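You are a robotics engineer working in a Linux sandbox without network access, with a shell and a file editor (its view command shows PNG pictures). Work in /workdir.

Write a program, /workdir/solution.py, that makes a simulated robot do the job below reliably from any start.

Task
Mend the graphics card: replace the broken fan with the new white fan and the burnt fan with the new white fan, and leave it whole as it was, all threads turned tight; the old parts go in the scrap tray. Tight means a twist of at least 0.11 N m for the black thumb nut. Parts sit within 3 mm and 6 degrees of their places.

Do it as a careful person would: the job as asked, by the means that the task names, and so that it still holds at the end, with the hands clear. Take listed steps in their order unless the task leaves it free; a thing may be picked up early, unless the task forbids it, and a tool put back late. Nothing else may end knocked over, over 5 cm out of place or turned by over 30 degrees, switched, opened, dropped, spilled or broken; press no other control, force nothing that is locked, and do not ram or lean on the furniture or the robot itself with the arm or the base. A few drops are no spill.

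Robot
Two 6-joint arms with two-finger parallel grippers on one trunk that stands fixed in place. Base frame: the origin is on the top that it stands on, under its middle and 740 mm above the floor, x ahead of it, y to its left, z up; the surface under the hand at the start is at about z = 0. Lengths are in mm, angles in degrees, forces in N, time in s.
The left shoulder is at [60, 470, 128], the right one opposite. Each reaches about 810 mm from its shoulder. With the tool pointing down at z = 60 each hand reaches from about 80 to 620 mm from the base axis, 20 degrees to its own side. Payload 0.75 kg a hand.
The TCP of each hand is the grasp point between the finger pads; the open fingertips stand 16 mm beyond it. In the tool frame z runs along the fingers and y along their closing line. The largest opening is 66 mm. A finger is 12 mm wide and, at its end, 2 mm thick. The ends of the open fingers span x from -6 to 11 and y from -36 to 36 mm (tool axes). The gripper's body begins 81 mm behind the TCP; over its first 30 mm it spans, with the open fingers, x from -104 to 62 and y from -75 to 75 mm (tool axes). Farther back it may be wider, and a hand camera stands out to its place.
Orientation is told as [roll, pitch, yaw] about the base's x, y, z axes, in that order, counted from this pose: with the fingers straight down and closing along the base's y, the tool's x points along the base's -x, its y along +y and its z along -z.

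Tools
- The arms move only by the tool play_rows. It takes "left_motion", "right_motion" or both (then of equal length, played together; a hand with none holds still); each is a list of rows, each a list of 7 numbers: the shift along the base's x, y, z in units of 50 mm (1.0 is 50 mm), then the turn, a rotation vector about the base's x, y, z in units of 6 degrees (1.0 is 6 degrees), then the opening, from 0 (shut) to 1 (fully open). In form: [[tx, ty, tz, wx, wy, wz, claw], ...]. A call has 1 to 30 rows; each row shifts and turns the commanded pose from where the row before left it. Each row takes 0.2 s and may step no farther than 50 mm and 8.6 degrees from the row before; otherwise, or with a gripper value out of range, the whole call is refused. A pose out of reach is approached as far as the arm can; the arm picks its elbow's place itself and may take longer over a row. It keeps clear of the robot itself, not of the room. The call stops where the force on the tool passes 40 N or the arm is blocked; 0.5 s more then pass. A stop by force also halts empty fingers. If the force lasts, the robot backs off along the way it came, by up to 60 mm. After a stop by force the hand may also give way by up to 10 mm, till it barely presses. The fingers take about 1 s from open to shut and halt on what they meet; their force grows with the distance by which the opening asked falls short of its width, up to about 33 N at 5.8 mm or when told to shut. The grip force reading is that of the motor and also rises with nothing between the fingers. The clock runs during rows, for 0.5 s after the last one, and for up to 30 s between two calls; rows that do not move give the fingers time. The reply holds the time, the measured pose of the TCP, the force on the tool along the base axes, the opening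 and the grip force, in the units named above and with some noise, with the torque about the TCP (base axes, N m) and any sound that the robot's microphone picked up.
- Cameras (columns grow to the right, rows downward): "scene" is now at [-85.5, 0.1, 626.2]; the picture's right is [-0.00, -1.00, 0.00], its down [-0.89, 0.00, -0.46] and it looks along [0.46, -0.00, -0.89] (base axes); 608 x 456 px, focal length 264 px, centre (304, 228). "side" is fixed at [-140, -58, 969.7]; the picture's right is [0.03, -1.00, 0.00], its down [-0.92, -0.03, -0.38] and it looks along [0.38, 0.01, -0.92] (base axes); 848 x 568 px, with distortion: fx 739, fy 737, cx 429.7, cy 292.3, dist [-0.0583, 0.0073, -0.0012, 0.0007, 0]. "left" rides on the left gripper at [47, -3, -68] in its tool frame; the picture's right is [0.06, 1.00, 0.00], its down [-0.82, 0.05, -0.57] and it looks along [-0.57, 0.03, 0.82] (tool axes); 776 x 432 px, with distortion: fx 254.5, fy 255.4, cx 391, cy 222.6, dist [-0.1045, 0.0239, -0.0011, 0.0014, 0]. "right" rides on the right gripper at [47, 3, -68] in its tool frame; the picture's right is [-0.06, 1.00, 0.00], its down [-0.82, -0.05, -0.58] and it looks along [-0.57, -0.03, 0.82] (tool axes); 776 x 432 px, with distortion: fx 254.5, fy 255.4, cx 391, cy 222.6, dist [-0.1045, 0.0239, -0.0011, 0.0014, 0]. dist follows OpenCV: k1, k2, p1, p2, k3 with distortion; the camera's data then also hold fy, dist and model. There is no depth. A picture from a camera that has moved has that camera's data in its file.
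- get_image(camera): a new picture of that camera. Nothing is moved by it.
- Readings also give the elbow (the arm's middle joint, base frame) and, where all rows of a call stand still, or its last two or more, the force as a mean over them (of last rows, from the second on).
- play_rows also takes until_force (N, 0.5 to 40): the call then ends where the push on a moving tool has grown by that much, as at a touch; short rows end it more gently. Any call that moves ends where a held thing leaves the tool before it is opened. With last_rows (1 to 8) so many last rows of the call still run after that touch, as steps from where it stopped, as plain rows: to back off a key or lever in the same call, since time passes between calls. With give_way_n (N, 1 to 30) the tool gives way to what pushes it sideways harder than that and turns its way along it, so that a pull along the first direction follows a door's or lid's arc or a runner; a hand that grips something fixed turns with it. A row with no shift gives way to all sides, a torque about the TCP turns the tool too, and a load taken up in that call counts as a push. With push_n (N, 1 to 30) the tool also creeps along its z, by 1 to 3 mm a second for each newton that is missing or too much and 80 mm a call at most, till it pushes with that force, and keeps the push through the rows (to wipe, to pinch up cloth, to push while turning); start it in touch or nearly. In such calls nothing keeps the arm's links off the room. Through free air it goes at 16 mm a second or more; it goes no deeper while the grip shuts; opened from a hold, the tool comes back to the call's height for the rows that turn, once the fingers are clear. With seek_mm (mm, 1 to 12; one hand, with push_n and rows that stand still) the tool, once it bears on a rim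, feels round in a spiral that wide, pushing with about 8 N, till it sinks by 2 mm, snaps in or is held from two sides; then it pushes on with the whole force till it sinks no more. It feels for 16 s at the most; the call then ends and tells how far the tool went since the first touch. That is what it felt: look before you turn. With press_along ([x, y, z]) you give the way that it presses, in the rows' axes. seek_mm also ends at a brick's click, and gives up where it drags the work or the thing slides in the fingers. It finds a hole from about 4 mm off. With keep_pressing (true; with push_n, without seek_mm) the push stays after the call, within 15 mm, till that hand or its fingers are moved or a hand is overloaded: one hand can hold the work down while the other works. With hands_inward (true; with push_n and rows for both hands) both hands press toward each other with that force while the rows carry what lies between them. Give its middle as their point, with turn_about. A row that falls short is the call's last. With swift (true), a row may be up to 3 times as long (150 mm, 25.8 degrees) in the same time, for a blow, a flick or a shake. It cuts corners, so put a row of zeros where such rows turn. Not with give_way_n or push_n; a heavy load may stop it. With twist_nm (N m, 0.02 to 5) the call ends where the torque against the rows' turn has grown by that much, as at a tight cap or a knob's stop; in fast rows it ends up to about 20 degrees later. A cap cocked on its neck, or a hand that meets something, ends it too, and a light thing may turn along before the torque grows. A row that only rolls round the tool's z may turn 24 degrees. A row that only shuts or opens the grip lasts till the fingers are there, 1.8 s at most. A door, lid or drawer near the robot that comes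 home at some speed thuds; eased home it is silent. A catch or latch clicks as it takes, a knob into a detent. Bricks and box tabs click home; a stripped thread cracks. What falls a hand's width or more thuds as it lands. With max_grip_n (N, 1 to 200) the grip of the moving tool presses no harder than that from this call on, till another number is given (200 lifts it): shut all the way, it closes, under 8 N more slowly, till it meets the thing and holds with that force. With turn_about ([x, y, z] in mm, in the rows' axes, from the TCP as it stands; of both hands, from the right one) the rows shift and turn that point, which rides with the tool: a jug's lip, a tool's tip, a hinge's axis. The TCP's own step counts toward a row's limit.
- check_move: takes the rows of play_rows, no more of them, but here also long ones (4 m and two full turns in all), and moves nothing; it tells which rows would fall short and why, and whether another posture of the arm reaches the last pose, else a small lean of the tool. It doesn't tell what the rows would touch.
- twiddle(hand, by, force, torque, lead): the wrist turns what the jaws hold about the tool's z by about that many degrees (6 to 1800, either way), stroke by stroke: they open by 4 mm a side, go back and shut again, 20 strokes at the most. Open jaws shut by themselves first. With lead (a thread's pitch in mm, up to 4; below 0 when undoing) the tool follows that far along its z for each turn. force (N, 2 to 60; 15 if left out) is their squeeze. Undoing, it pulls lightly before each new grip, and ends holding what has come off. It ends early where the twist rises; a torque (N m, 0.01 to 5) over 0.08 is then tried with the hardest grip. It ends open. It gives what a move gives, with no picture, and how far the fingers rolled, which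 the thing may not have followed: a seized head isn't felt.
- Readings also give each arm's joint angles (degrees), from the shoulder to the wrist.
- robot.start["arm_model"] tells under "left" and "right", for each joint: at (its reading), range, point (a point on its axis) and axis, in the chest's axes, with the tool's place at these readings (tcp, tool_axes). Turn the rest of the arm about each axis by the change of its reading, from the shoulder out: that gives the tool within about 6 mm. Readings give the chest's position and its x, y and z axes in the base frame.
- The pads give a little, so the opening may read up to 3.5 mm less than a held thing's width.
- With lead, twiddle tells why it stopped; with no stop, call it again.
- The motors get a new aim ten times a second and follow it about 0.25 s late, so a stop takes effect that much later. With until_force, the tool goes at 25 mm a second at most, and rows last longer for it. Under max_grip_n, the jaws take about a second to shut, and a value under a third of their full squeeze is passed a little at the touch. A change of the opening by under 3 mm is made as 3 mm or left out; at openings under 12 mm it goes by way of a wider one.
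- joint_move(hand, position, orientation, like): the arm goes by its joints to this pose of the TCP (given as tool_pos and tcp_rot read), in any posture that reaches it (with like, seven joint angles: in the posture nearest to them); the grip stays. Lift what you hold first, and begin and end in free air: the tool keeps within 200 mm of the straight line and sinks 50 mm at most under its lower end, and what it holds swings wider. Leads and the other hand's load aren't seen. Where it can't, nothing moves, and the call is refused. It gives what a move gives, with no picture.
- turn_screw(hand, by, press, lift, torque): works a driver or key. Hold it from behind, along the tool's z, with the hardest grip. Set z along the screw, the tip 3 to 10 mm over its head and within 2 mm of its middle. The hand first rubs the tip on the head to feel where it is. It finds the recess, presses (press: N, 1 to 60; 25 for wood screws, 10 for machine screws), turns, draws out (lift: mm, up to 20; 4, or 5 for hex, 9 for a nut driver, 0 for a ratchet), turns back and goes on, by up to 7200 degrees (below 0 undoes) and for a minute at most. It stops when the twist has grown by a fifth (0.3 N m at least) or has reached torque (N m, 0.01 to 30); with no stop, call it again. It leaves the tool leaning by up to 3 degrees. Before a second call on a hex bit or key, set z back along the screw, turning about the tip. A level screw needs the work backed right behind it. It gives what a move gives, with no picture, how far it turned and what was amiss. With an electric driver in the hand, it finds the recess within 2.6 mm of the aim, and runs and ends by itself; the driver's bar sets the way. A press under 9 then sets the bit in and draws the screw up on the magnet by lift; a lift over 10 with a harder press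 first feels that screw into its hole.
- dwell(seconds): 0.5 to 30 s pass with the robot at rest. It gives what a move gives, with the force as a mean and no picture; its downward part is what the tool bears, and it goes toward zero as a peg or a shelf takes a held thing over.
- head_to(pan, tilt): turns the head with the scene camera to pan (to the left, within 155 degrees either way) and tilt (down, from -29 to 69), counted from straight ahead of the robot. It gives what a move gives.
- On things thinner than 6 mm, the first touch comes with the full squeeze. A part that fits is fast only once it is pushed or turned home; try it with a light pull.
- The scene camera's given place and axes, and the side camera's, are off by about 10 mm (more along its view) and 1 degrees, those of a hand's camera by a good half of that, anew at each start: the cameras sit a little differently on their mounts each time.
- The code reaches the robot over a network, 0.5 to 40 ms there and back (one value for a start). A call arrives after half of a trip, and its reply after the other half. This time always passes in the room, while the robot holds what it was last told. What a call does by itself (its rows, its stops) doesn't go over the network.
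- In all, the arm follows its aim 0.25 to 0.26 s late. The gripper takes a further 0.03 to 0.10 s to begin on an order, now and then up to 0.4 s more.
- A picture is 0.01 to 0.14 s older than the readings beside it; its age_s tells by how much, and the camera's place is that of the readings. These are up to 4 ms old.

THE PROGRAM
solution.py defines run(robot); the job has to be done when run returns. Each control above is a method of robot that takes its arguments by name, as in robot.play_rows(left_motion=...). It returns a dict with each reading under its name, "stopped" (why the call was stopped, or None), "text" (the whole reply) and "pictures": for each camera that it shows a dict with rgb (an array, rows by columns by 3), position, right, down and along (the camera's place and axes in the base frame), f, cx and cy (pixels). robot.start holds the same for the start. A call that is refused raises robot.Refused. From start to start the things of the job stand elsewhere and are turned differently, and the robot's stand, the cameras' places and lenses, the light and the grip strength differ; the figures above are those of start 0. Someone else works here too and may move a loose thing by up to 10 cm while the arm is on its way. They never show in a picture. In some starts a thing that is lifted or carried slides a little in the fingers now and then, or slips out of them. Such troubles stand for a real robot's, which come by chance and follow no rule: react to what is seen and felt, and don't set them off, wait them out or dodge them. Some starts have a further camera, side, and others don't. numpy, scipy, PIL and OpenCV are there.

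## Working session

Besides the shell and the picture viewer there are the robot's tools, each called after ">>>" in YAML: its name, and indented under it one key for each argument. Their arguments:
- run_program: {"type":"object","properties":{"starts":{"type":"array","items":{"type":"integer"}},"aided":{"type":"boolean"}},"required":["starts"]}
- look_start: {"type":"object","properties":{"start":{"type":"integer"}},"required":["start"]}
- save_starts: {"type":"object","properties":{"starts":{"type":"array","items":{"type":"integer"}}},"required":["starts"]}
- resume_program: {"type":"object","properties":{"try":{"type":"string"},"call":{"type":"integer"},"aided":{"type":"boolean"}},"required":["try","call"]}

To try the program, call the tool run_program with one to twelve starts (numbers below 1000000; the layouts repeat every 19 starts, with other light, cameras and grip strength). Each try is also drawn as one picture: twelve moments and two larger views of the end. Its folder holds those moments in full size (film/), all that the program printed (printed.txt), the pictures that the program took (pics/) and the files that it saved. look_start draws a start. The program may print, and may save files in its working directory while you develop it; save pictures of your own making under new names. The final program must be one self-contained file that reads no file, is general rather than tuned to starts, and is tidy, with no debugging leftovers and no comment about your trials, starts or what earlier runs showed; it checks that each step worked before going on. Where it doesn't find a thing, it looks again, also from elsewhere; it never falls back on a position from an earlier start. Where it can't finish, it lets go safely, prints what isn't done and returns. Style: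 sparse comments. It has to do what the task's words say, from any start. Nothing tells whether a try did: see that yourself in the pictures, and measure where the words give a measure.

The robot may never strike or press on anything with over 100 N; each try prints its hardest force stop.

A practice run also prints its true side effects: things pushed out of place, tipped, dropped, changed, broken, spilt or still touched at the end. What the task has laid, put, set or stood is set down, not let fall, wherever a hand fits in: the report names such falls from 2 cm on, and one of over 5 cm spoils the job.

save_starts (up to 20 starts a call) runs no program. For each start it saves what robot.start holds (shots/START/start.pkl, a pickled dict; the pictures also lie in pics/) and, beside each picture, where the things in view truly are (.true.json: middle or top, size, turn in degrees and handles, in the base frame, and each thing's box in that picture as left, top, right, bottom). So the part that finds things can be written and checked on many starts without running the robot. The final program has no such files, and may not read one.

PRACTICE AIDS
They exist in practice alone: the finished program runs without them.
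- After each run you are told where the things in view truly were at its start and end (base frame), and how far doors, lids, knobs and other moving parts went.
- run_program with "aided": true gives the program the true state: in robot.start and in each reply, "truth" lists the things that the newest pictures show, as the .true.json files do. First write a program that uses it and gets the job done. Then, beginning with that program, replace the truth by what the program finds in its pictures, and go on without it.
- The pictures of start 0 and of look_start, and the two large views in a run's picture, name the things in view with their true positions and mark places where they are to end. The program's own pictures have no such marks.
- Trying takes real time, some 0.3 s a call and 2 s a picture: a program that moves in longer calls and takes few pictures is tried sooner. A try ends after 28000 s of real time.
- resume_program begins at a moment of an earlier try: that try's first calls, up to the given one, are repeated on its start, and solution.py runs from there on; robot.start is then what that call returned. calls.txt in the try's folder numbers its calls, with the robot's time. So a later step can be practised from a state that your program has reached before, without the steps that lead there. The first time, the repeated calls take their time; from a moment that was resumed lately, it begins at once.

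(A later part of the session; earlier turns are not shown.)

```bash
cd /workdir && ls && wc -l src/*.py && ls runs | tail -30 && cat runs/081_start86/printed.txt | head -60 && ls runs/081_start86 runs/081_start86/pics | head -80
```

```text
base.py
build.py
cams10.pkl
core.py
dev.py
dev2.py
dr.py
e1.py
ed.py
exp.py
exp_drop.py
exp_n.py
exp_p.py
exp_q.py
exp_r.py
exp_s.py
exp_t.py
exp_u.py
final_a.py
fing.pkl
fing1.py
fing2.py
fing3.pkl
fing3.py
ins.py
kin.py
lg.py
nuts.pkl
o1.txt
o2.txt
ortho.py
pics
pics.py
runs
sheet.py
shots
show.py
slides.py
solution.py
src
src_030
src_037
src_054
src_062
src_077
start0
t1.py
t10.py
t11.py
t12.py
t13.py
t14.py
t15.py
t16.py
t17.py
t18.py
t2.py
t3.py
t4.py
t5.py
t6.py
t7.py
t8.py
t9.py
tw.py
v
vis.py
  102 src/a_geom.py
  181 src/b_vision.py
  239 src/c_things.py
  488 src/d_arm.py
  776 src/e_job.py
  122 src/y_dev.py
 1908 total
077_start57
077_start58
077_start59
077_start60
078_start206
079_start56
080_start61
080_start62
080_start63
080_start64
080_start65
080_start66
080_start67
080_start68
080_start69
080_start70
080_start71
080_start72
081_start162
081_start181
081_start73
081_start74
081_start75
081_start76
081_start77
081_start78
081_start79
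081_start80
081_start81
081_start86
study_card: the graphics card is not to be seen
study_card: the graphics card is not to be seen
study_card: the graphics card is not to be seen
study_card: stopped in row 27 (right hand): the arm was blocked (hand on something outside); the commanded pose is now the measured one
study_card: stopped in row 6 (right hand): the arm was blocked (hand on something outside); the commanded pose is now the measured one
study_card: stopped in row 7 (right hand): the arm was blocked; the commanded pose is now the measured one
study_card: stopped in row 20 (right hand): the arm was blocked (hand on something outside); the commanded pose is now the measured one
study_card: the graphics card is not to be seen
Not done: find the bad fans; find room for the parts; take off the first thumb nut; take off the second thumb nut; take off the shroud; put the broken fan in the scrap tray; fit a new fan for the broken one; put the burnt fan in the scrap tray; fit a new fan for the burnt one; put the shroud back; screw the first thumb nut tight; screw the second thumb nut tight
runs/081_start86:
calls.txt
dev.txt
film
film.png
log.pkl
pics
printed.txt
solution.py
states.pkl

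runs/081_start86/pics:
000_left.json
000_left.png
000_right.json
000_right.png
000_scene.json
000_scene.png
000_side.json
000_side.png
004_left.json
004_left.png
011_right.json
011_right.png
013_scene.json
013_scene.png
016_right.json
016_right.png
019_right.json
019_right.png
023_right.json
023_right.png
026_right.json
026_right.png
030_right.json
030_right.png
033_right.json
033_right.png
036_right.json
036_right.png
041_scene.json
041_scene.png
044_right.json
044_right.png
047_right.json
047_right.png
051_right.json
051_right.png
054_right.json
054_right.png
057_right.json
057_right.png
061_right.json
061_right.png
064_right.json
064_right.png
067_right.json
067_right.png
071_right.json
071_right.png
076_right.json
076_right.png
080_right.json
080_right.png
083_right.json
083_right.png
086_right.json
086_right.png
090_right.json
090_right.png
093_right.json
093_right.png
096_right.json
096_right.png
101_scene.json
101_scene.png
104_right.json
104_right.png
107_right.json
107_right.png
```

```bash
cd /workdir && cat src/e_job.py
```

```text
# ---------------------------------------------------------------- the job

class Job:
    def __init__(self, robot):
        self.robot = robot
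        self.arms = [Arm(robot, 'left'), Arm(robot, 'right')]
        self.card, self.tray = Card(), Tray('scrap tray')
        self.old, self.new, self.spots, self.taken = {}, {}, {}, []
        self.card_from_head, self.clear, self.free_end, self.failures = None, None, 1, 0

    # Moving about

    def park(self, arm):
        arm.travel(arm.rest)
        arm.busy = False

    def use(self, arm):
        for other in self.arms:
            if other.busy and other is not arm:
                self.park(other)
            other.busy = other is arm
        return arm

    def other(self, arm):
        return self.arms[arm is self.arms[0]]

    def nearest(self, T):
        return min(self.arms, key=lambda arm: np.linalg.norm(T[:3, 3] - arm.shoulder))

    def home_of(self, part):
        return level(self.card.T) @ part.home

    def place_of(self, thing):
        return self.home_of(thing) if thing.seated else thing.T if slant(thing.T) > 5 else level(thing.T)

    def near_end(self, arm):
        return -np.sign(arm.outward(self.card.T) @ self.card.T[:3, 0])

    # Finding things

    def overview(self, turn=0):
        """A picture of the bench from the head, which looks from elsewhere at each turn."""
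        self.use(None)
        if turn % 4 == 3 and 'side' in self.robot.start['pictures']:
            return View(self.robot.get_image(camera='side')['pictures']['side'])
        self.robot.head_to(pan=(0, 20, -20, 0)[turn % 4], tilt=(63, 60, 60, 68)[turn % 4])
        picture = self.robot.get_image(camera='scene')['pictures']['scene']
        dev_picture(None, picture)  #dev
        return View(picture)

    def others(self, thing):
        return [other for other in (self.tray, *self.card.parts) if other is not thing and (other.seated or other.T is not None)]

    def lookalikes(self, thing):
        """Where things are known to be that could be taken for this one."""
        if thing is self.card:
            return []
        kinds = (Tray, Shroud) if isinstance(thing, (Tray, Shroud)) else type(thing)
        return [self.place_of(other) for other in self.others(thing) if isinstance(other, kinds)]

    def candidates(self, thing, view, camera, centre, span):
        """Places that look like the thing from afar, the likeliest first."""
        step = max(1.5, min(4, thing.size[1] / 10))
        found = match(view, inv(camera) @ centre, thing.far, span, thing.turns(50), step)
        dev('   candidates', thing.name, [(round(float(s), 2), (centre @ D)[:2, 3].round().tolist()) for s, D in found[:5]])  #dev
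        found = [(score - apart(D, np.eye(4)) / 1500, centre @ D) for score, D in found if score > thing.likeness]
        return [T for _, T in sorted(found, key=lambda item: -item[0])
                if -120 < T[0, 3] < 420 and not printed(view, inv(camera) @ T)
                and all(apart(T, other) > 1.6 * thing.size[1] for other in self.lookalikes(thing))]

    def guesses(self, arm, thing, known):
        """Places to try for a thing: where it was, what the raised hand and the head make out, then all round."""
        yield known
        centre, turn = level(known), self.failures
        self.use(arm).travel(down([*centre[:2, 3], 250], arm.bearing(centre) + 15 * turn * arm.clockwise))
        yield from self.candidates(thing, arm.picture(), arm.at() @ arm.mount, centre, 130)[:1]
        view = self.overview(turn)
        yield from self.candidates(thing, view, view.T, centre, 130 + 70 * (turn + 1) * thing.fallen)[:2 + turn // 2]
        for k in range(1, 10 if thing.fallen else 3):
            T = spiral(k + turn / 8, 55 if thing.fallen else 12) @ centre
            if np.hypot(*T[:2, 3]) > 130 and T[0, 3] < max(centre[0, 3], self.card.T[0, 3]) + 50:
                yield T

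    def sight(self, arm, thing, stand, opening=None, close=False):
        """Takes the hand to a stand, given in the thing's frame, till it sees the thing from there."""
        def unclaimed(T):
            if isinstance(thing, Nut):
                over_card = box(*apply(inv(self.card.T), T[:3, 3])[:2], 110, 30) < 0
                return over_card == (T[2, 3] > 35) and all(apart(T, other) > 16 for other in self.lookalikes(thing))
            return all(apart(T, other) > 25 or T[2, 3] > other[2, 3] + 9 for other in self.lookalikes(thing))

        known = thing.T
        try:
            for thing.T in [known] if close else self.guesses(arm, thing, known):
                for _ in range(3):
                    self.use(arm).travel(level(thing.T) @ stand, opening)
                    if not arm.look(thing, 12 if close else 40, unclaimed):
                        break
                    if apart(arm.at(), level(thing.T) @ stand) < 15:
                        known = thing.T
                        return
                arm.subject = None
            raise Trouble(f'the {thing.name} is not to be seen')
        finally:
            thing.T = known

    def sight_card(self, arm, x, z=135.):
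        """Looks at the card along its length, with the place x in the clear part of the picture."""
        yaw, arm.offsets = arm.handy_yaw(self.card.T, 180), arm.card_offsets
        self.sight(arm, self.card, flat(x, 0, 0, yaw) @ down([12, 0, z]), None if arm.held else 1)
        arm.card_offsets = arm.offsets

    def sight_home(self, arm, part):
        for share, z in ((.2, 150), (.72, 115)):
            self.sight_card(arm, share * part.home[0, 3], z)

    def sight_tray(self, arm):
        over = level(self.tray.T) @ flat(0, 0, 0, arm.handy_yaw(self.tray.T, 180))
        back = .5 * max(0, arm.stretch(over @ down([0, 0, 150])) - REACH)
        self.sight(arm, self.tray, inv(level(self.tray.T)) @ over @ down([-back, 0, 150]), 1)

    # Getting ready

    def wake(self, arm):
        arm.sync()
        arm.move(arm.within_reach(up(arm.at(), 20)), opening=1)
        self.park(arm)
        for yaw in (30, -30, 60):
            if arm.calibrate():
                return
            arm.roll(yaw)
        raise Trouble('the fingers are not to be seen')

    def survey(self):
        for turn in range(4):
            view = self.overview(turn)
            for thing in (self.card, self.tray):
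                thing.T = next(iter(self.candidates(thing, view, view.T, flat(200, 0, 0, -90), 560)), None)
                if thing.T is None:
                    break
            else:
                self.card_from_head = self.card.T
                return
        raise Trouble('the card and the scrap tray are not to be seen')

    def study_card(self):
        """Views from several places tell each arm's joint offsets; the hubs' colours tell the bad fans."""
        hubs = dict.fromkeys(self.card.fans, 0)
        for arm in sorted(self.arms, key=lambda arm: arm is self.nearest(self.home_of(self.card.nuts[0]))):
            for x, z in ((20, 200), (-30, 135), (90, 135), (50, 130)):
                self.sight_card(arm, x * self.near_end(arm), z)
            for fan in hubs:
                hubs[fan] += hub_colour(arm.view, arm.seen(self.home_of(fan)))
        burnt = min(hubs, key=lambda fan: hubs[fan].sum())
        broken = min(set(hubs) - {burnt}, key=lambda fan: blueness(hubs[fan]))
        dev('   hubs', list(hubs.values()), broken.home[0, 3], burnt.home[0, 3])  #dev
        self.old, self.free_end = {'broken': broken, 'burnt': burnt}, np.sign((broken.home - burnt.home)[0, 3])
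        for kind, fan in self.old.items():
            fan.name, fan.scrap = f'{kind} fan', True
            self.new[kind] = Fan('new fan', fan.home, seated=False)
        self.card.fans += self.new.values()

    def room_for(self, part):
        """How far each point of the bench is from other things and from the places kept for them."""
        points, clear = np.stack([*BENCH, 0 * BENCH[0]], -1), self.clear.copy()
        for thing, T in self.taken + [(other, self.place_of(other)) for other in self.others(part)]:
            clear &= box(*np.moveaxis(apply(inv(level(T)), points)[..., :2], -1, 0), *thing.size[:2]) > 0
        return 4 * ndimage.distance_transform_edt(np.pad(clear, 1))[1:-1, 1:-1]

    def spot_for(self, part, arm):
        """A clear place on the bench within the arm's easy reach, kept for the part."""
        if (part, arm) in self.spots:
            return self.spots[part, arm]
        (x, y), source, room = BENCH, self.place_of(part), self.room_for(part)
        reach = x - arm.shoulder[0] + 1j * (y - arm.shoulder[1])
        awkward = np.max([0 * x, 220 - abs(reach), abs(reach) - 470, 150 - np.hypot(x, y), x - self.card.T[0, 3]], 0)
        cost = awkward + np.hypot(x - source[0, 3], y - source[1, 3]) / 25
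        options = []
        for yaw in range(-90, 90, 10):
            along = rot([0, 0, yaw])[:2, 0] * (part.size[0] - part.size[1]) / 4
            margin = np.min([ndimage.shift(room, s * along, order=1) for s in np.linspace(-1, 1, 7)], 0) - part.size[1]
            merit = np.minimum(margin, 45) - 200 * (margin < 14) - cost - abs(wrap(yaw - np.angle(reach, True), 180)) / 30
            i = np.unravel_index(merit.argmax(), merit.shape)
            options.append((merit[i], margin[i], flat(x[i], y[i], 0, yaw)))
        _, margin, spot = max(options, key=lambda option: option[0])
        dev('   spot', part.name, arm.hand, round(margin), spot[:2, 3], round(heading(spot)))  #dev
        if margin < 14:
            raise Trouble(f'there is no room for the {part.name}')
        self.taken.append((part, spot))
        return self.spots.setdefault((part, arm), spot)

    def arm_for(self, part):
        return self.nearest(self.home_of(part))

    def make_room(self):
        view = self.overview(self.failures)
        rgb, seen = view.read(inv(view.T) @ flat(*(self.card_from_head - self.card.T)[:2, 3]), *BENCH, 0)
        blue = blueness(cv2.GaussianBlur(rgb, (0, 0), .7))
        self.clear, self.spots, self.taken = seen & (blue > .4 * np.percentile(blue, 70)), {}, [(self.card, self.card.T)]
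        for part in (self.card.shroud, *self.card.nuts):
            self.spot_for(part, self.arm_for(part))

    # Picking up and setting down

    def turned_for(self, arm, part, grip, target):
        """The like turn of the target at which the fingers close across it, with the wrist least twisted."""
        yaw = round(heading(grip) / part.like_turn) * part.like_turn
        return target @ flat(0, 0, 0, arm.handy_yaw(target, 180 if part.period else 1) - yaw)

    def blocked(self, part, tool):
        """How many points of the open hand would run into something else."""
        half = min(33, (part.width + part.room) / 2)
        points = apply(tool, [[x, side * y, z] for side in (-1, 1) for xs, y, z in (
            ((-5, 3, 11), half + 3, TIP), ((-5, 11), half - 4, TIP), ((-12, 15), half + 14, -15), ((-20, 18), half + 24, -36),
            ((-104, -20, 62), 75, -81), ((-104, 62), 25, -81)) for x in xs])

        def inside(T, half_x, half_y, top):
            x, y, z = apply(inv(T), points).T
            return (box(x, y, half_x, half_y) < 0) & (z < top)

        hit = points[:, 2] < -1
        for size in ((145, 60, 10), (135, 27, 26), (110, 32, SEAT_Z)):
            hit |= inside(self.card.T, *size)
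        for other in self.others(part):
            hollow = inside(self.tray.T, 76, 46, 28) & (other is self.tray)
            hit |= inside(self.place_of(other), *other.size) & ~hollow
        return hit.sum()

    def hindrance(self, part, tool):
        failed = sum(apart(tool, T) < 10 and abs(wrap(heading(tool) - heading(T), 180)) < 20 for T in part.failed_grips)
        return 100 * self.blocked(part, tool) + 120 * failed

    def plan(self, part, source, target, arms, same_way=False):
        """The cost, the arm and the grip that best suit both the part's place and its target."""
        options = []
        places = itertools.product(part.shifts, (0, 3)) if part.fallen else [(0, 0)]
        for arm, yaw, (shift, rise) in itertools.product(arms, range(0, 360, part.like_turn), places):
            goal = self.turned_for(arm, part, part.grip(yaw), target)
            for pitch in range(-39, 40, 3):
                grip = part.grip(yaw, pitch, shift, rise)
                twisted = abs(wrap(heading(source @ grip) - arm.bearing(source)))
                cost = (abs(pitch) + slant(source @ grip)) / 2 + twisted / 10 + 20 * max(0, twisted - 168)
                cost += 5 * sum(max(0, arm.stretch(up(T @ grip, 12)) - REACH) for T in (source, goal))
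                cost += abs(shift) / 3 + 5 * rise + 50 * (same_way and not np.allclose(goal, target))
                options.append((cost, arm, grip, goal))
        best = np.inf, None, None
        for cost, arm, grip, goal in sorted(options, key=lambda option: option[0]):
            if cost < best[0] and (cost := cost + self.hindrance(part, source @ grip)) < best[0]:
                cost += arm.strain(source @ grip) + arm.strain(goal @ grip)
                best = min(best, (cost, arm, grip), key=lambda option: option[0])
        dev('   plan', round(best[0]), best[1].hand, 'yaw', round(heading(best[2])), 'pitch', round(slant(best[2])), best[2][:2, 3].round())  #dev
        return best

    def come_over(self, arm, part):
        if part.seated:
            return self.sight_card(arm, np.clip(part.home[0, 3], -72, 72) if self.card.covered else 0)
        yaw = arm.handy_yaw(part.T, part.period or 1)
        self.sight(arm, part, flat(0, 0, 0, yaw) @ down([10, 0, 115 + 20 * part.fallen]), 1)
        if part in self.card.nuts and apart(part.T, self.home_of(part)) < 5:
            part.seated, part.fallen = True, False
            raise Trouble('the thumb nut is on its stud')
        if part in self.new.values() and not part.fallen:
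            turns = [part.T @ flat(0, 0, 0, angle) for angle in (0, 90, 180, -90)]
            part.T, arm.subject = min(turns, key=lambda T: abs(blade_phase(arm.view, arm.seen(T)))), None

    def enclose(self, arm, part, place, grip):
        """Brings the open fingers round a part, along its own vertical."""
        hover, goal = part.size[2] - part.grip_z + 6, place @ grip
        if slant(place):
            arm.settle(place @ up(grip, hover), side=1, height=2)
            arm.move(goal, step=4)
        else:
            arm.settle(arm.above(goal, hover), side=1, height=2)
            if arm.sink(hover) < .6:
                raise Trouble(f'the fingers meet something beside the {part.name}')
        arm.settle(goal)

    def take(self, arm, part, grip):
        stand, opening = up(grip, part.size[2] - part.grip_z + 18), min(1, (part.width + part.room) / 66)
        if part.seated:
            self.sight(arm, self.card, part.home @ stand, opening, close=True)
            part.T = self.home_of(part)
        else:
            part.failed_grips.append(self.place_of(part) @ grip)
            self.sight(arm, part, inv(level(part.T)) @ self.place_of(part) @ stand, opening, close=True)
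< truncated lines 286-432 >
...elf.come_over(arm, part)
        self.take(arm, part, self.plan(part, self.place_of(part), target, [arm], same_way)[2])
        if sight_target:
            arm.offsets = offsets
        return arm

    def fetch_home(self, part, arms):
        """Returns the arm that holds the part, and the pose to which it has to bring it."""
        arm = self.fetch(part, self.home_of(part), arms, True, lambda arm: self.sight_home(arm, part))
        return arm, self.turned_for(arm, part, inv(arm.hold), self.home_of(part))

    def put(self, arm, target):
        T = self.turned_for(arm, arm.held, inv(arm.hold), target)
        self.use(arm).travel(up(T @ inv(arm.hold), 40))
        arm.inspect()
        self.lower(arm, T)

    def lower(self, arm, T):
        part = arm.held
        arm.move(arm.above(arm.within_reach(T @ inv(arm.hold)), 10), step=12)
        arm.touch_down(25)
        dev('   put', part.name, diff(arm.carried(), T))  #dev
        if arm.carried()[2, 3] > T[2, 3] + 7 + 9 * part.scrap:
            self.spots.pop((part, arm), None)
            raise Trouble(f'something lies under the {part.name}')
        arm.release(part.room - 4)
        part.T = flat(*part.T[:2, 3], T[2, 3], heading(part.T))
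        part.fallen = part.overturned and not part.scrap
        arm.lift(20)

    def set_aside(self, arm):
        self.put(arm, self.spot_for(arm.held, arm))

    def height_over(self, arm, T):
        miss = diff(inv(T) @ arm.carried())
        dev('   over', miss)  #dev
        return miss[2]

    def wiggle_home(self, arm, seat, rim, corner):
        """Lowers a part; where it rests on the rim of its seat it is wiggled, in a widening spiral."""
        k, borne, height = 0, False, rim + 5
        for _ in range(30):
            k += borne
            aside = flat(*corner * (.8 if height < rim + .7 + 1.3 * borne else -1))
            borne = arm.steer(spiral(k, .5) @ seat @ aside @ inv(arm.hold), 2. * borne)
            height = self.height_over(arm, seat)
            if borne and height < 2.2 or height < -3.5 or k > 9:
                break
        arm.inspect()
        return borne and abs(self.height_over(arm, seat)) < min(3.5, .7 * rim)

    def ease_in(self, arm, seat, rim, tilt=0):
        """With a tilt, one corner goes in first and guides the rest. Further tries aim a little aside."""
        corner = np.sign(arm.outward(seat) @ seat[:3, :2]) * bool(tilt)
        entry = twist([*-corner, rim - 1, -tilt * corner[1], tilt * corner[0], 0])
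        arm.travel(up(seat @ entry @ inv(arm.hold), 17))
        arm.inspect()
        for aim in (seat, seat @ flat(*1.2 * corner), spiral(self.failures + 2, .9) @ seat):
            arm.settle(arm.above(aim @ entry @ inv(arm.hold), 5.5), tilt=.6, yaw=.25)
            self.height_over(arm, aim)  #dev
            if self.wiggle_home(arm, aim, rim, corner):
                return
            dev('PRINT on the rim')  #dev
            arm.relax()
            arm.lift(rim + 10)
        raise Trouble(f'the {arm.held.name} does not go into its place')

    # The nuts

    def on_nut(self, arm, nut):
        return down(apply(self.home_of(nut), [0, 0, 12.5 + TIP]), heading(arm.at()))

    def reach_nut(self, arm, nut, angle):
        self.sight_home(arm, nut)
        arm.move(up(self.on_nut(arm, nut), 20), opening=.45)
        arm.roll_to(angle)
        arm.settle(arm.above(self.on_nut(arm, nut), 12), side=1, height=2)
        arm.sink(12)

    def follow_nut(self, arm, nut):
        """The shut fingers are centred on the nut, which tells where its stud is."""
        across = level(arm.at())[:3, 1]
        miss = (apply(arm.at(), [0, 0, TIP - 3]) - self.home_of(nut)[:3, 3]) @ across
        dev('   follow', round(miss, 2))  #dev
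        self.card.T, arm.subject = flat(*.7 * miss * across) @ self.card.T, None

    def pinch_nut(self, arm, nut, angle):
        if not arm.opening:
            self.follow_nut(arm, nut)
            arm.relax()
            arm.grip(.45)
        arm.roll_to(angle)
        arm.settle(self.on_nut(arm, nut))
        arm.grip(0)
        if arm.width < 10:
            nut.lose(self.home_of(nut))
        if abs(arm.width + 1.5 - nut.width) > 2.5:
            raise Trouble('the fingers did not close on the thumb nut')
        self.follow_nut(arm, nut)

    def comes_off(self, arm):
        """Light pulls, for as long as the nut gives; the camera tells that the card stays behind."""
        low, gap = arm.at()[2, 3], arm.height_above(self.card)
        for _ in range(8):
            share = arm.sink(-min(5.5, .8 * arm.give()))
            dev('   pull', round(share, 2), round(arm.give(), 1), round(arm.borne))  #dev
            if share < .12 or arm.at()[2, 3] > low + 4.5:
                break
        dev('   pulled', round(arm.at()[2, 3] - low, 2), round(arm.height_above(self.card) - gap, 2))  #dev
        if arm.at()[2, 3] > low + 4.5 and arm.height_above(self.card) > gap + 2.2:
            return True
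        if arm.at()[2, 3] > low + 1:
            arm.touch_down(12)
        arm.relax()
        return False

    def unscrew(self, arm, nut):
        self.reach_nut(arm, nut, 150)
        for _ in range(14):
            self.pinch_nut(arm, nut, 150)
            hold = inv(arm.at()) @ up(self.home_of(nut), THREAD_Z - NUT_Z - .4)
            if nut.turned > 1200:
                arm.sink(-1)
            arm.roll(-300)
            nut.turned += 300
            if nut.turned > 1900 and self.comes_off(arm):
                arm.held, arm.hold, nut.seated = nut, pose(DOWN, hold[:3, 3] * [1, 0, 1]), False
                nut.T = arm.carried()
                dev('   off after', nut.turned)  #dev
                return arm.lift(15)
        raise Trouble('the thumb nut does not come off')

    def take_off_nut(self, nut):
        arm = self.arm_for(nut)
        if nut.seated:
            self.unscrew(arm, nut)
        if arm.held or nut.fallen:
            self.recover(nut)

    def start_nut(self, arm, nut):
        """Sets the nut on its stud, feeling for it in a spiral, and gives it its first turn."""
        nut.turned = 0
        self.sight_home(arm, nut)
        start = flat(*apply(self.home_of(nut), [0, 0, THREAD_Z - NUT_Z]), heading(arm.carried()))
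        arm.move(up(start @ inv(arm.hold), 14))
        arm.inspect()
        if slant(arm.hold) > 4:
            self.set_aside(arm)
            raise Trouble('the thumb nut sat askew in the fingers')
        for k in range(14):
            arm.settle(arm.above(spiral(k, .7 + .1 * (self.failures % 3)) @ start @ inv(arm.hold), 6.5), side=.5, yaw=2)
            self.height_over(arm, start)  #dev
            arm.touch_down(14)
            if self.height_over(arm, start) < 2.8:
                miss = (arm.carried() - start)[:2, 3]
                arm.roll_to(160)
                if not self.comes_off(arm):
                    self.card.T = flat(*.6 * miss) @ self.card.T
                    arm.held, nut.seated, nut.turned = None, True, 150
                    return
            arm.lift(8)
        raise Trouble('the thumb nut does not take the thread')

    def tighten(self, arm, nut):
        """Whole strokes at first, then short steps with the twist read after each; the wrist's friction is taken off."""
        twists, firm = [], 0
        for _ in range(12):
            self.pinch_nut(arm, nut, -150)
            stroke, extra = 0, .1 * firm
            while stroke < 285:
                by = 300 if nut.turned < 1400 else 4 if extra > .08 else 10 if nut.turned > 2000 else 20
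                arm.roll(by)
                stroke, nut.turned = stroke + by, nut.turned + by
                twists.append(arm.torque)
                extra = arm.torque - min(np.median(twists), .14)
                firm = firm + 1 if extra > .12 else 0
                if extra > .07: dev('   twist', nut.turned, round(extra, 2), round(np.median(twists), 2))  #dev
                if firm > 4 or firm > 1 and extra > .2:
                    return
        raise Trouble('the thumb nut does not get tight')

    def put_on_nut(self, nut):
        arm = self.arm_for(nut)
        if nut.seated:
            self.reach_nut(arm, nut, -150)
        else:
            nut.fallen |= self.failures == 4
            self.start_nut(self.fetch(nut, self.home_of(nut), [arm]), nut)
        self.tighten(arm, nut)
        arm.relax()
        arm.grip(.45)
        arm.lift(20)

    # The shroud

    def take_off_shroud(self):
        shroud = self.card.shroud
        arm = self.arm_for(shroud)
        if shroud.seated:
            self.fetch(shroud, self.spot_for(shroud, arm), [arm])
        if arm.held or shroud.fallen:
            self.recover(shroud)

    def put_on_shroud(self):
        shroud = self.card.shroud
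        arm, seat = self.fetch_home(shroud, self.arms)
        self.ease_in(arm, seat, rim=13)
        arm.release(8)
        shroud.seated = True
        arm.lift(20)

    # The fans

    def in_tray(self, fan):
        x, y, z = apply(inv(self.tray.T), fan.T[:3, 3])
        dev('   in tray', round(x, 1), round(y, 1))  #dev
        return box(x, y, 60, 30) < 0 and z < 20

    def wedged(self, fan):
        """Whether a fallen fan lies in the tray with no room for the fingers."""
        arm = self.nearest(fan.T)
        self.come_over(arm, fan)
        cost = self.plan(fan, self.place_of(fan), self.place_of(fan), [arm])[0]
        return self.in_tray(fan) and (cost > (15 if fan.fell_from < 50 else 100) or self.failures > 4)

    def bring_low(self, arm, target):
        """As soon as it is clear of the card, the held fan goes on just above the tray's rim."""
        goal = up(self.turned_for(arm, arm.held, inv(arm.hold), target), 40)
        back, entry = (arm.carried() - goal)[:2, 3], goal
        for T in (flat(*s * back) @ goal for s in np.linspace(0, 1, 40)):
            if box(*apply(inv(self.card.T), T[:3, 3])[:2], 110, 32) < 55 or apart(T, goal) > 160:
                break
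            entry = T
        arm.travel(entry @ inv(arm.hold))
        arm.inspect()
        arm.move(arm.within_reach(goal @ inv(arm.hold)))

    def scrap_fan(self, kind):
        fan, slot = self.old[kind], flat(38 * self.free_end, 0, 4)
        if self.holder(fan) or not fan.fallen or not self.wedged(fan):
            arm = self.fetch(fan, level(self.tray.T) @ slot, self.arms, sight_target=self.sight_tray)
            self.bring_low(arm, level(self.tray.T) @ slot)
            self.put(arm, level(self.tray.T) @ slot)
        self.sight_tray(next(arm for arm in self.arms if arm.busy))
        if not self.in_tray(fan):
            fan.lose(fan.T)
            raise Trouble(f'the {fan.name} is not in the scrap tray')
        self.free_end = -np.sign(apply(inv(self.tray.T), fan.T[:3, 3])[0])

    def find_spare(self, fan):
        """Of the spares, the one that lies farthest from the card."""
        left = sum(not spare.handled for spare in self.new.values())
        for turn in range(4):
            view = self.overview(self.failures + turn)
            found = self.candidates(fan, view, view.T, flat(220, 0, 4, -90), 600)
            found = [T for T in found if box(*apply(inv(self.card.T), T[:3, 3])[:2], *self.card.size[:2]) > 15]
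            if found:
                return max(found[:left], key=lambda T: apart(T, self.card.T))
        raise Trouble('no new fan is to be seen')

    def check_fan(self, arm, fan):
        x = fan.home[0, 3]
        self.sight_card(arm, x if x * self.near_end(arm) > 0 else x / 3, 125)
        fan.T = seat = self.home_of(fan)
        seen = arm.look(fan, 12)
        miss = diff(inv(seat) @ fan.T)
        dev('   fan miss', seen, miss)  #dev
        if not seen or np.hypot(*miss[:2]) > 2 or miss[2] > 2.5 or np.linalg.norm(miss[3:]) > 3:
            raise Trouble('the new fan does not lie in its seat')
        fan.home = fan.home @ twist(np.clip(miss, -.5, .5) * [1, 1, 0, 0, 0, 1])

    def fit_fan(self, kind):
        fan = self.new[kind]
        if not fan.handled:
            fan.T = self.find_spare(fan)
        arm, seat = self.fetch_home(fan, self.arms)
        self.ease_in(arm, seat, rim=4, tilt=2)
        arm.release(12)
        fan.fallen = True
        arm.lift(20)
        self.check_fan(arm, fan)
        fan.seated, fan.fallen = True, False

    # The whole job

    def back_off(self, arm, regrip):
        if not arm.held and arm.opening < .1:
            arm.grip(min(1, (arm.width + 14) / 66))
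        rise = max(TRAVEL_Z - arm.at()[2, 3], 5)
        arm.move(arm.within_reach(flat(20 * (arm.cramp(arm.at()) > 0), 0, rise) @ arm.at()), step=10)
        if arm.q[4] < 0 and slant(arm.at()) < 55:
            arm.unwind()
        if not arm.in_step:
            arm.sync()
        if arm.held and regrip:
            self.set_aside(arm)

    def attempt(self, step, *args):
        """Tries a step till it works; after every other failure a held part is set down for a new grip."""
        troubles = Trouble, self.robot.Refused, np.linalg.LinAlgError
        for self.failures in range(8):
            try:
                dev('STEP', step.__name__, *[getattr(a, 'name', a) for a in args if not isinstance(a, Arm)], 't', max(a.r['time_s'] for a in self.arms))  #dev
                dev_state(self, step.__name__, args)  #dev
                step(*args)
                return True
            except troubles as trouble:
                print(f'{step.__name__}: {trouble}')
            for arm in self.arms:
                with contextlib.suppress(*troubles):
                    if arm.busy:
                        self.back_off(arm, regrip=self.failures % 2 == 1)
        return False

    def leave(self):
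        for arm in self.arms:
            if arm.held:
                self.set_aside(arm)
        self.use(None)

    def steps(self):
        nuts = list(zip(('first', 'second'), self.card.nuts))
        yield from ((f'get the {arm.hand} arm ready', self.wake, arm) for arm in self.arms)
        yield 'find the card and the scrap tray', self.survey
        yield 'find the bad fans', self.study_card
        yield 'find room for the parts', self.make_room
        yield from ((f'take off the {which} thumb nut', self.take_off_nut, nut) for which, nut in nuts)
        yield 'take off the shroud', self.take_off_shroud
        for kind in ('broken', 'burnt'):
            yield f'put the {kind} fan in the scrap tray', self.scrap_fan, kind
            yield f'fit a new fan for the {kind} one', self.fit_fan, kind
        yield 'put the shroud back', self.put_on_shroud
        yield from ((f'screw the {which} thumb nut tight', self.put_on_nut, nut) for which, nut in nuts)

    def mend(self):
        steps = list(self.steps())
        steps = dev_skip(self, steps)  #dev
        while steps and self.attempt(*steps[0][1:]):
            steps.pop(0)
        self.attempt(self.leave)
        print('Not done: ' + '; '.join(step[0] for step in steps) if steps else 'The graphics card is mended.')


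def run(robot):
    Job(robot).mend()
```

```bash
cd /workdir && sed -n 284,434p src/e_job.py
```

```text
            part.failed_grips.append(self.place_of(part) @ grip)
            self.sight(arm, part, inv(level(part.T)) @ self.place_of(part) @ stand, opening, close=True)
        self.enclose(arm, part, self.place_of(part), grip)
        arm.grasp(part, grip)
        if not arm.lift(20):
            arm.release(part.room)
            part.lose(part.T)
            raise Trouble(f'the {part.name} is stuck')

    def holder(self, part):
        return next((self.use(arm) for arm in self.arms if arm.held is part), None)

    def draw_clear(self, arm, shroud):
        """Shut fingers in one of its holes draw the shroud to where it can be gripped."""
        place, options = self.place_of(shroud), []
        for x, y in ((0, 30), (0, -30), (60, 0), (-60, 0), (50, 25), (50, -25), (-50, 25), (-50, -25)):
            goal = level(shroud.T) @ flat(x, y, -shroud.T[2, 3])
            outline = apply(inv(self.card.T) @ goal, [[x, y, 0] for x in range(-108, 109, 27) for y in (-27, 27)])
            overlap = np.maximum(0, -box(*outline.T[:2], *self.card.size[:2])).sum()
            options.append((self.plan(shroud, goal, goal, [arm])[0] + 3 * overlap + np.hypot(x, y) / 10, goal))
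        goal = min(options, key=lambda option: option[0])[1]
        way = (goal - place)[:3, 3] * [1, 1, 0]
        pull = flat(*way * (1 + 17 / np.linalg.norm(way)))
        hooks = [flat(*apply(place, [x, 0, 2]), heading(place) + yaw) @ shroud.grip(0) for x in SEATS for yaw in (0, 180)]
        hook = min(hooks, key=lambda T: 3 * (arm.cramp(T) + arm.cramp(pull @ T)) + max(0, arm.stretch(T) - REACH)
                   + apart(T, place) / 4 + abs(wrap(heading(T) - arm.bearing(T))) / 10)
        dev('   draw', way, diff(inv(place) @ hook))  #dev
        arm.travel(up(hook, 25), opening=0)
        arm.settle(hook, side=3, height=1.5, tilt=3, yaw=5)
        arm.move(up(pull @ hook, -hook[2, 3] + TIP + 4), step=8)
        shroud.lose(goal)
        arm.subject = None
        arm.lift(30)

    def turn_over(self, giver):
        """The hands meet level above the bench, where the other one takes the part by its top."""
        part, taker = giver.held, self.other(giver)
        side, had = np.sign(giver.shoulder[1]), inv(giver.hold)
        yaw = round(heading(had) / part.like_turn) * part.like_turn
        giver.travel(giver.beside_middle())
        giver.inspect()
        giver.swing(down(MEETING, -90 * side, -90) @ inv(part.grip(yaw)) @ inv(giver.hold))
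        part.T, part.overturned = giver.carried() @ twist([0, 0, part.size[2], 180, 0, 0]), False
        crossed = part is not self.card.shroud
        facing_it = down(MEETING, 90 * side, -90) @ flat(0, 0, 0, 90 * side * crossed)
        along = had[0, 3] - np.copysign(35, had[0, 3])
        grip = min((flat(along * (not crossed), 0) @ part.grip(yaw) for yaw in range(0, 360, part.like_turn)),
                   key=lambda grip: np.linalg.norm(diff(part.T @ grip, facing_it)[3:]))
        taker.busy, taker.subject = True, None
        try:
            taker.travel(taker.beside_middle(), opening=min(1, (part.width + part.room) / 66))
            for back in (60, 30):
                taker.swing(part.T @ up(grip, back))
                if not taker.look(part, 0 if back > 30 else 12):
                    raise Trouble(f'the other hand does not see the {part.name}')
                if part.overturned:
                    return giver
            self.enclose(taker, part, part.T, grip)
            taker.grasp(part, grip)
        finally:
            if not taker.held:
                part.overturned = not part.overturned
                self.use(giver)
        giver.held = None
        giver.grip(1)
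        return self.use(taker)

    def tipping_place(self, arm, nut):
        """A clear place over which the hand can lean both ways."""
        def tools(T):
            return [T @ nut.grip(0, pitch) @ flat(0, 0, -back) for pitch in nut.leans for back in (0, 45)]

        (x, y), room, options = BENCH[:, ::6, ::6], self.room_for(nut)[::6, ::6], []
        usable = (room > 20) & (np.hypot(x, y) > 155) & (abs(np.hypot(x - arm.shoulder[0], y - arm.shoulder[1]) - 380) < 180)
        for (x, y, room), yaw in itertools.product(np.c_[x[usable], y[usable], room[usable]], (-115, -90, -65, 65, 90, 115)):
            T = flat(x, y, 0, arm.bearing(flat(x, y)) + yaw)
            beyond = [max(arm.stretch(tool) - REACH, apply(tool, [0, 0, -HAND])[0] - self.card.T[0, 3]) for tool in tools(T)]
            cost = apart(T, nut.T) / 10 - min(room, 60) + 5 * max(0, *beyond, self.arm_for(nut).stretch(T @ nut.grip(0)) - REACH)
            options.append((cost + sum(100 * self.blocked(nut, tool) + 3 * arm.cramp(tool) for tool in tools(T)), T))
        if not options:
            raise Trouble('there is no room for the thumb nut')
        options = sorted(options, key=lambda option: option[0])[:60]
        dev('   tipping', len(options), [(round(c), round(sum(map(arm.strain, tools(T)[::2]))), T[:2, 3].tolist(), round(heading(T))) for c, T in options[:3]])  #dev
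        return min(options, key=lambda option: option[0] + sum(map(arm.strain, tools(option[1])[::2])))[1]

    def examine(self, arm, nut, place):
        """From above it shows whether the nut lies or stands, and from the side on which end."""
        for pitch, faces in ((20, nut.faces), (-30, (0, 1))):
            nut.lose(nut.T)
            arm.travel(up(place @ nut.grip(0, pitch) @ flat(0, 0, -55), 10), opening=1)
            arm.subject = None
            if not arm.look(nut, 0, may_lie=faces):
                raise Trouble('the thumb nut is not to be seen')
            if nut.lying:
                break

    def stand_up(self, arm, nut):
        """Tips a fallen nut onto its neck, a quarter turn at a time."""
        place = self.tipping_place(arm, nut)
        T = place @ flat(0, 0, 0, arm.handy_yaw(place @ inv(arm.hold), 180 if nut.lying else 1))
        arm.travel(up(T @ inv(arm.hold), 40))
        for _ in range(5):
            self.lower(arm, T)
            self.examine(arm, nut, place)
            nut.fallen, turn = bool(nut.overturned), wrap(heading(nut.T) - heading(place)) * nut.lying
            if not nut.fallen:
                return
            if abs(wrap(turn, 180)) > 25:
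                break
            nut.T, back = flat(*nut.T[:3, 3], heading(place) + turn), int(abs(turn) > 90)
            self.take(arm, nut, nut.grip(180 * back, nut.leans[back]))
            T = level(nut.T) @ twist([0, 0, 10.5, 0, nut.leans[1] - nut.leans[0], 0]) @ flat(0, 0, -9)
            arm.swing(up(T @ inv(arm.hold), 20))
        raise Trouble('the thumb nut does not stand up')

    def recover(self, part):
        """Lays a fallen part on a clear place, the right way up."""
        arm, nut = self.holder(part), isinstance(part, Nut)
        if not arm:
            def best_of(arms):
                return self.plan(part, self.place_of(part), self.home_of(part) if nut else self.place_of(part), arms)

            arm = self.nearest(part.T)
            self.come_over(arm, part)
            if best_of([arm])[0] > best_of(self.arms)[0] + 15:
                arm = self.other(arm)
                self.come_over(arm, part)
            if best_of([arm])[0] > 100 and part is self.card.shroud:
                self.draw_clear(arm, part)
                self.come_over(arm, part)
            self.take(arm, part, self.plan(part, self.place_of(part), self.spot_for(part, arm), [arm])[2])
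        if nut and part.fallen:
            return self.stand_up(arm, part)
        self.set_aside(self.turn_over(arm) if part.overturned else arm)

    def fetch(self, part, target, arms, same_way=False, sight_target=None):
        """Picks a part up unless it is held already; returns the arm that holds it.

        A load blocks the hand's camera, so the target is sighted first and the offsets found there are kept.
        """
        if part.fallen and not part.scrap:
            self.recover(part)
        if self.holder(part):
            return self.holder(part)
        _, arm, _ = self.plan(part, self.place_of(part), target, arms)
        if sight_target:
            sight_target(arm)
        offsets = arm.offsets
        self.come_over(arm, part)
        self.take(arm, part, self.plan(part, self.place_of(part), target, [arm], same_way)[2])
        if sight_target:
```

```bash
cd /workdir && cat src/a_geom.py src/b_vision.py
```

```text
"""Mends the graphics card: nuts and shroud off, two fans swapped, shroud and nuts on again.

Lengths are in mm and angles in degrees. A thing's frame lies in the middle of its underside.
"""
import contextlib
import functools
import itertools

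import cv2
import numpy as np
from scipy import linalg, ndimage
from scipy.spatial.transform import Rotation

DOWN = np.diag([-1., 1., -1.])
JOINTS = [0, 1, 3, 4, 5, 6]
WRIST = np.arange(6) > 2
TIP = 15.
HAND = 200.
REACH = 582.
TRAVEL_Z = 115.
MEETING = (200, 0, 250)
BENCH = np.mgrid[-120:420:4., -560:560:4.]
RED = np.float32([1, -.5, -.5])
SEATS = (-58, 0, 58)
STUDS = (-99, 99)
SEAT_Z, SHROUD_Z, NUT_Z, THREAD_Z = 48., 54., 63., 68.4


class Trouble(Exception):
    """A step did not work out."""


# ---------------------------------------------------------------- geometry

def rot(vector):
    return Rotation.from_rotvec(np.radians(vector)).as_matrix()


def pose(R, p):
    T = np.eye(4)
    T[:3, :3], T[:3, 3] = R, p
    return T


def inv(T):
    return pose(T[:3, :3].T, -T[:3, :3].T @ T[:3, 3])


def apply(T, points):
    return np.asarray(points, float) @ T[:3, :3].T + T[:3, 3]


def twist(x):
    return pose(rot(x[3:]), x[:3])


def flat(x, y, z=0., yaw=0.):
    return twist([x, y, z, 0, 0, yaw])


def up(T, by):
    return flat(0, 0, by) @ T


def down(p, yaw=0., pitch=0.):
    return pose(rot([0, 0, yaw]) @ rot([0, pitch, 0]) @ DOWN, p)


def diff(A, B=np.eye(4)):
    turn = Rotation.from_matrix(A[:3, :3] @ B[:3, :3].T).as_rotvec()
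    return np.r_[A[:3, 3] - B[:3, 3], np.degrees(turn)]


def heading(T):
    return np.degrees(np.arctan2(-T[0, 1], T[1, 1]))


def slant(T):
    return np.degrees(np.arccos(min(1., abs(T[2, 2]))))


def level(T):
    return flat(*T[:3, 3], heading(T))


def apart(A, B):
    return np.hypot(*(A - B)[:2, 3])


def wrap(angle, period=360.):
    return (angle + period / 2) % period - period / 2


def spiral(k, gap):
    return flat(*rot([0, 0, 137 * k])[0] * gap * np.sqrt(k))


def box(x, y, half_x, half_y):
    """Signed distance from a rectangle."""
    return np.maximum(abs(x) - half_x, abs(y) - half_y)


# ---------------------------------------------------------------- pictures

def sample(image, uv, border=cv2.BORDER_REPLICATE):
    uv = np.clip(uv, -1e4, 1e4).astype(np.float32)
    return cv2.remap(image, uv[..., 0], uv[..., 1], cv2.INTER_LINEAR, borderMode=border)


def ramp(x, low, high):
    return np.clip((x - low) / (high - low), 0, 1)


def redness(rgb):
    r, g, b = np.moveaxis(rgb, -1, 0)
    return ramp((r - g - 1.5 * abs(g - b)) / (r + g + b + 30), .02, .12)


def blueness(rgb):
    return (rgb[..., 2] - rgb[..., 0]) / (rgb.sum(-1) + 30)


def brightness(rgb):
    return np.log(rgb.max(-1) + 15)


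def dotness(rgb, step):
    """Small bright spots with dark all round: the screws in a fan's corners."""
    light = cv2.GaussianBlur(np.log(rgb.mean(-1) + 15), (0, 0), .5 / step)
    a = np.arange(-np.ceil(4 / step), np.ceil(4 / step) + 1) * step
    circle = abs(np.hypot(*np.meshgrid(a, a)) - 3.3) < step / 2
    return ramp(light - cv2.dilate(light, circle.astype(np.uint8)), 0, .25)


class View:
    def __init__(self, picture):
        self.rgb = np.asarray(picture['rgb'], np.float32)
        self.f = np.array([picture['f'], picture.get('fy', picture['f'])], float)
        self.c = np.array([picture['cx'], picture['cy']], float)
        self.dist = np.array(picture.get('dist', np.zeros(5)), float)
        axes = np.array([picture['right'], picture['down'], picture['along']]).T
        self.T = pose(Rotation.from_matrix(axes).as_matrix(), picture['position'])
        self.free = np.ones(self.rgb.shape[:2], np.float32)

    def blackness(self):
        """High where it is dark and colourless; thin highlights are taken out."""
        return -cv2.morphologyEx(self.rgb.max(2) + np.ptp(self.rgb, axis=2), cv2.MORPH_OPEN, np.ones((5, 5), np.uint8))

    def project(self, P):
        z = np.maximum(P[..., 2], 1e-3)
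        x, y = P[..., 0] / z, P[..., 1] / z
        k1, k2, p1, p2, k3 = self.dist
        r2 = np.minimum(x * x + y * y, 9)
        d = 1 + r2 * (k1 + r2 * (k2 + r2 * k3))
        return self.c + self.f * np.stack([x * d + 2 * p1 * x * y + p2 * (r2 + 2 * x * x),
                                           y * d + p1 * (r2 + 2 * y * y) + 2 * p2 * x * y], -1)

    def read(self, X, x, y, z):
        """Colours at points of the frame X, and whether they are in sight."""
        P = apply(X, np.stack(np.broadcast_arrays(x, y, z), -1))
        uv = self.project(P)
        return sample(self.rgb, uv), (sample(self.free, uv, cv2.BORDER_CONSTANT) > .99) & (P[..., 2] > 10)

    def hide(self, outline):
        mask = np.zeros(self.free.shape, np.uint8)
        cv2.fillPoly(mask, [np.round(np.clip(outline, -3000, 3000)).astype(np.int32)], 1)
        self.free[cv2.dilate(mask, np.ones((7, 7), np.uint8)) > 0] = 0

    def normals(self, X, E):
        P = apply(X, E[:, :3])
        uv = self.project(P)
        along = self.project(P + .2 * E[:, 3:6] @ X[:3, :3].T) - uv
        along /= np.linalg.norm(along, axis=1)[:, None] + 1e-9
        across = along[:, ::-1] * [1, -1]
        outward = self.project(P + .2 * E[:, 6:9] @ X[:3, :3].T) - uv
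        return uv, across * np.where((across * outward).sum(1) < 0, -1, 1)[:, None], along


# Edge points are rows of place, direction and outward normal.

def line(a, b, normal, step=3.):
    a, b = np.array(a, float), np.array(b, float)
    length = np.linalg.norm(b - a)
    n = max(1, round(length / step))
    places = a + (np.arange(n)[:, None] + .5) / n * (b - a)
    return np.hstack([places, np.tile((b - a) / length, (n, 1)), np.tile(normal, (n, 1))])


def ring(centre, radius, sign=1, n=36):
    a = np.arange(n) * 2 * np.pi / n
    out = np.c_[np.cos(a), np.sin(a), 0 * a]
    return np.hstack([centre + radius * out, np.cross([0, 0, 1], out), sign * out])


def moved(T, E):
    return np.hstack([apply(T, E[:, :3]), E[:, 3:6] @ T[:3, :3].T, E[:, 6:] @ T[:3, :3].T])


def facing(X, E):
    return ((inv(X)[:3, 3] - E[:, :3]) * E[:, 6:]).sum(1)


def silhouette(X, half_x, half_y, top, corner):
    """Outline of a box: its top edges, and its bottom edges on the sides that face the camera."""
    x, y = half_x - corner, half_y - corner
    E = np.vstack([line([-x, s * half_y, top], [x, s * half_y, top], [0, s, 0]) for s in (-1, 1)]
                  + [line([s * half_x, -y, top], [s * half_x, y, top], [s, 0, 0]) for s in (-1, 1)])
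    E[facing(X, E) > 0, 2] = 0
    return E


def steepest(channel, uv, across, along, reach):
    """Offset and slope of the steepest fall of the channel along each normal."""
    d = np.arange(-reach - 1.5, reach + 1.51, .5)
    profile = sum(sample(channel, uv[:, None] + d[:, None] * across[:, None] + k * along[:, None]) for k in (-1, 0, 1))
    slope = -ndimage.gaussian_filter1d(profile, 1.5, axis=1, order=1, mode='nearest') * 2 / 3
    score = slope * np.exp(-.5 * (d / (reach + 1)) ** 2)
    score[:, 1:-1] *= (slope[:, 1:-1] >= slope[:, 2:]) & (slope[:, 1:-1] >= slope[:, :-2])
    k, i = np.arange(len(uv)), score[:, 2:-2].argmax(1) + 2
    a, b, c = slope[k, i - 1], slope[k, i], slope[k, i + 1]
    return d[i] + .25 * np.clip((a - c) / np.minimum(a - 2 * b + c, -1e-6), -1, 1), b * (score[k, i] > 0)


def fit(view, place, edges, P, reaches, x):
    """Fits the model's pose in the camera, place(x), to the picture from x on; the prior is 0 with covariance P.

    Returns x, its covariance, the number of edge points found and their share of those in sight.
    """
    prior = np.linalg.inv(P)
    for reach in reaches:
        X = place(x)
        parts, in_sight = [], 0
        for channel, E in edges(view, X):
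            uv, across, along = view.normals(X, E)
            seen = view.read(X, *E[None, :, :3].transpose(2, 0, 1))[1][0]
            d, slope = steepest(channel, uv, across, along, reach)
            parts.append(np.hstack([E[:, :3], uv + across * d[:, None], across])[seen & (slope > 2.5)])
            in_sight += seen.sum()
        points, found, across = np.hsplit(np.vstack(parts), [3, 5])
        if len(points) < 8:
            return x, P, 0, 0.

        def residual(x):
            return ((view.project(apply(place(x), points)) - found) * across).sum(1)

        r = residual(x)
        J = np.array([(residual(x + d) - r) * 100 for d in np.eye(len(x)) * .01]).T
        dx = np.zeros(len(x))
        for scale in np.geomspace(max(reach / 2, .6), max(reach / 8, .5), 6):
            w = (1 + ((r + J @ dx) / scale) ** 2) ** -1.5 / max(.8, reach / 3) ** 2
            H = J.T @ (w[:, None] * J) + prior
            dx = -np.linalg.solve(H, J.T @ (w * r) + prior @ x)
        x = x + dx
    good = int((abs(residual(x)) < 1).sum())
    return x, np.linalg.inv(H), good, good / in_sight


def match(view, X, pattern, span, turns, step, in_sight=.25):
    """Slides and turns a pattern in the frame X; returns its best places as (score, pose in that frame)."""
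    top, radius, evidence, template = pattern
    k, n = int(np.ceil(radius / step)), int(span / step)
    grid = np.arange(-n - k, n + k + 1) * step
    rgb, seen = view.read(X, grid[:, None], grid, top)
    seen = seen.astype(np.float32)
    shown = evidence(rgb, step).astype(np.float32) * seen
    x, y = np.meshgrid(grid[n:-n], grid[n:-n], indexing='ij')
    scores = []
    for turn in np.radians(turns):
        weights = template(x * np.cos(turn) + y * np.sin(turn), y * np.cos(turn) - x * np.sin(turn))
        score = 0
        for sign in (1, -1):
            mask = (weights * sign > 0).astype(np.float32)
            if mask.any():
                total, share = (cv2.matchTemplate(m, mask / mask.sum(), cv2.TM_CCORR) for m in (shown, seen))
                score = score + np.where(share > in_sight, sign * total / np.maximum(share, .25), -9) - .15 * (1 - share)
        scores.append(score)
    best, turn = np.max(scores, 0), np.asarray(turns)[np.argmax(scores, 0)]
    peaks = np.argwhere((best == ndimage.maximum_filter(best, k | 1)) & (best > 0))
    found = [(best[i, j], flat((i - n) * step, (j - n) * step, 0, turn[i, j])) for i, j in peaks]
    return sorted(found, key=lambda item: -item[0])
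```

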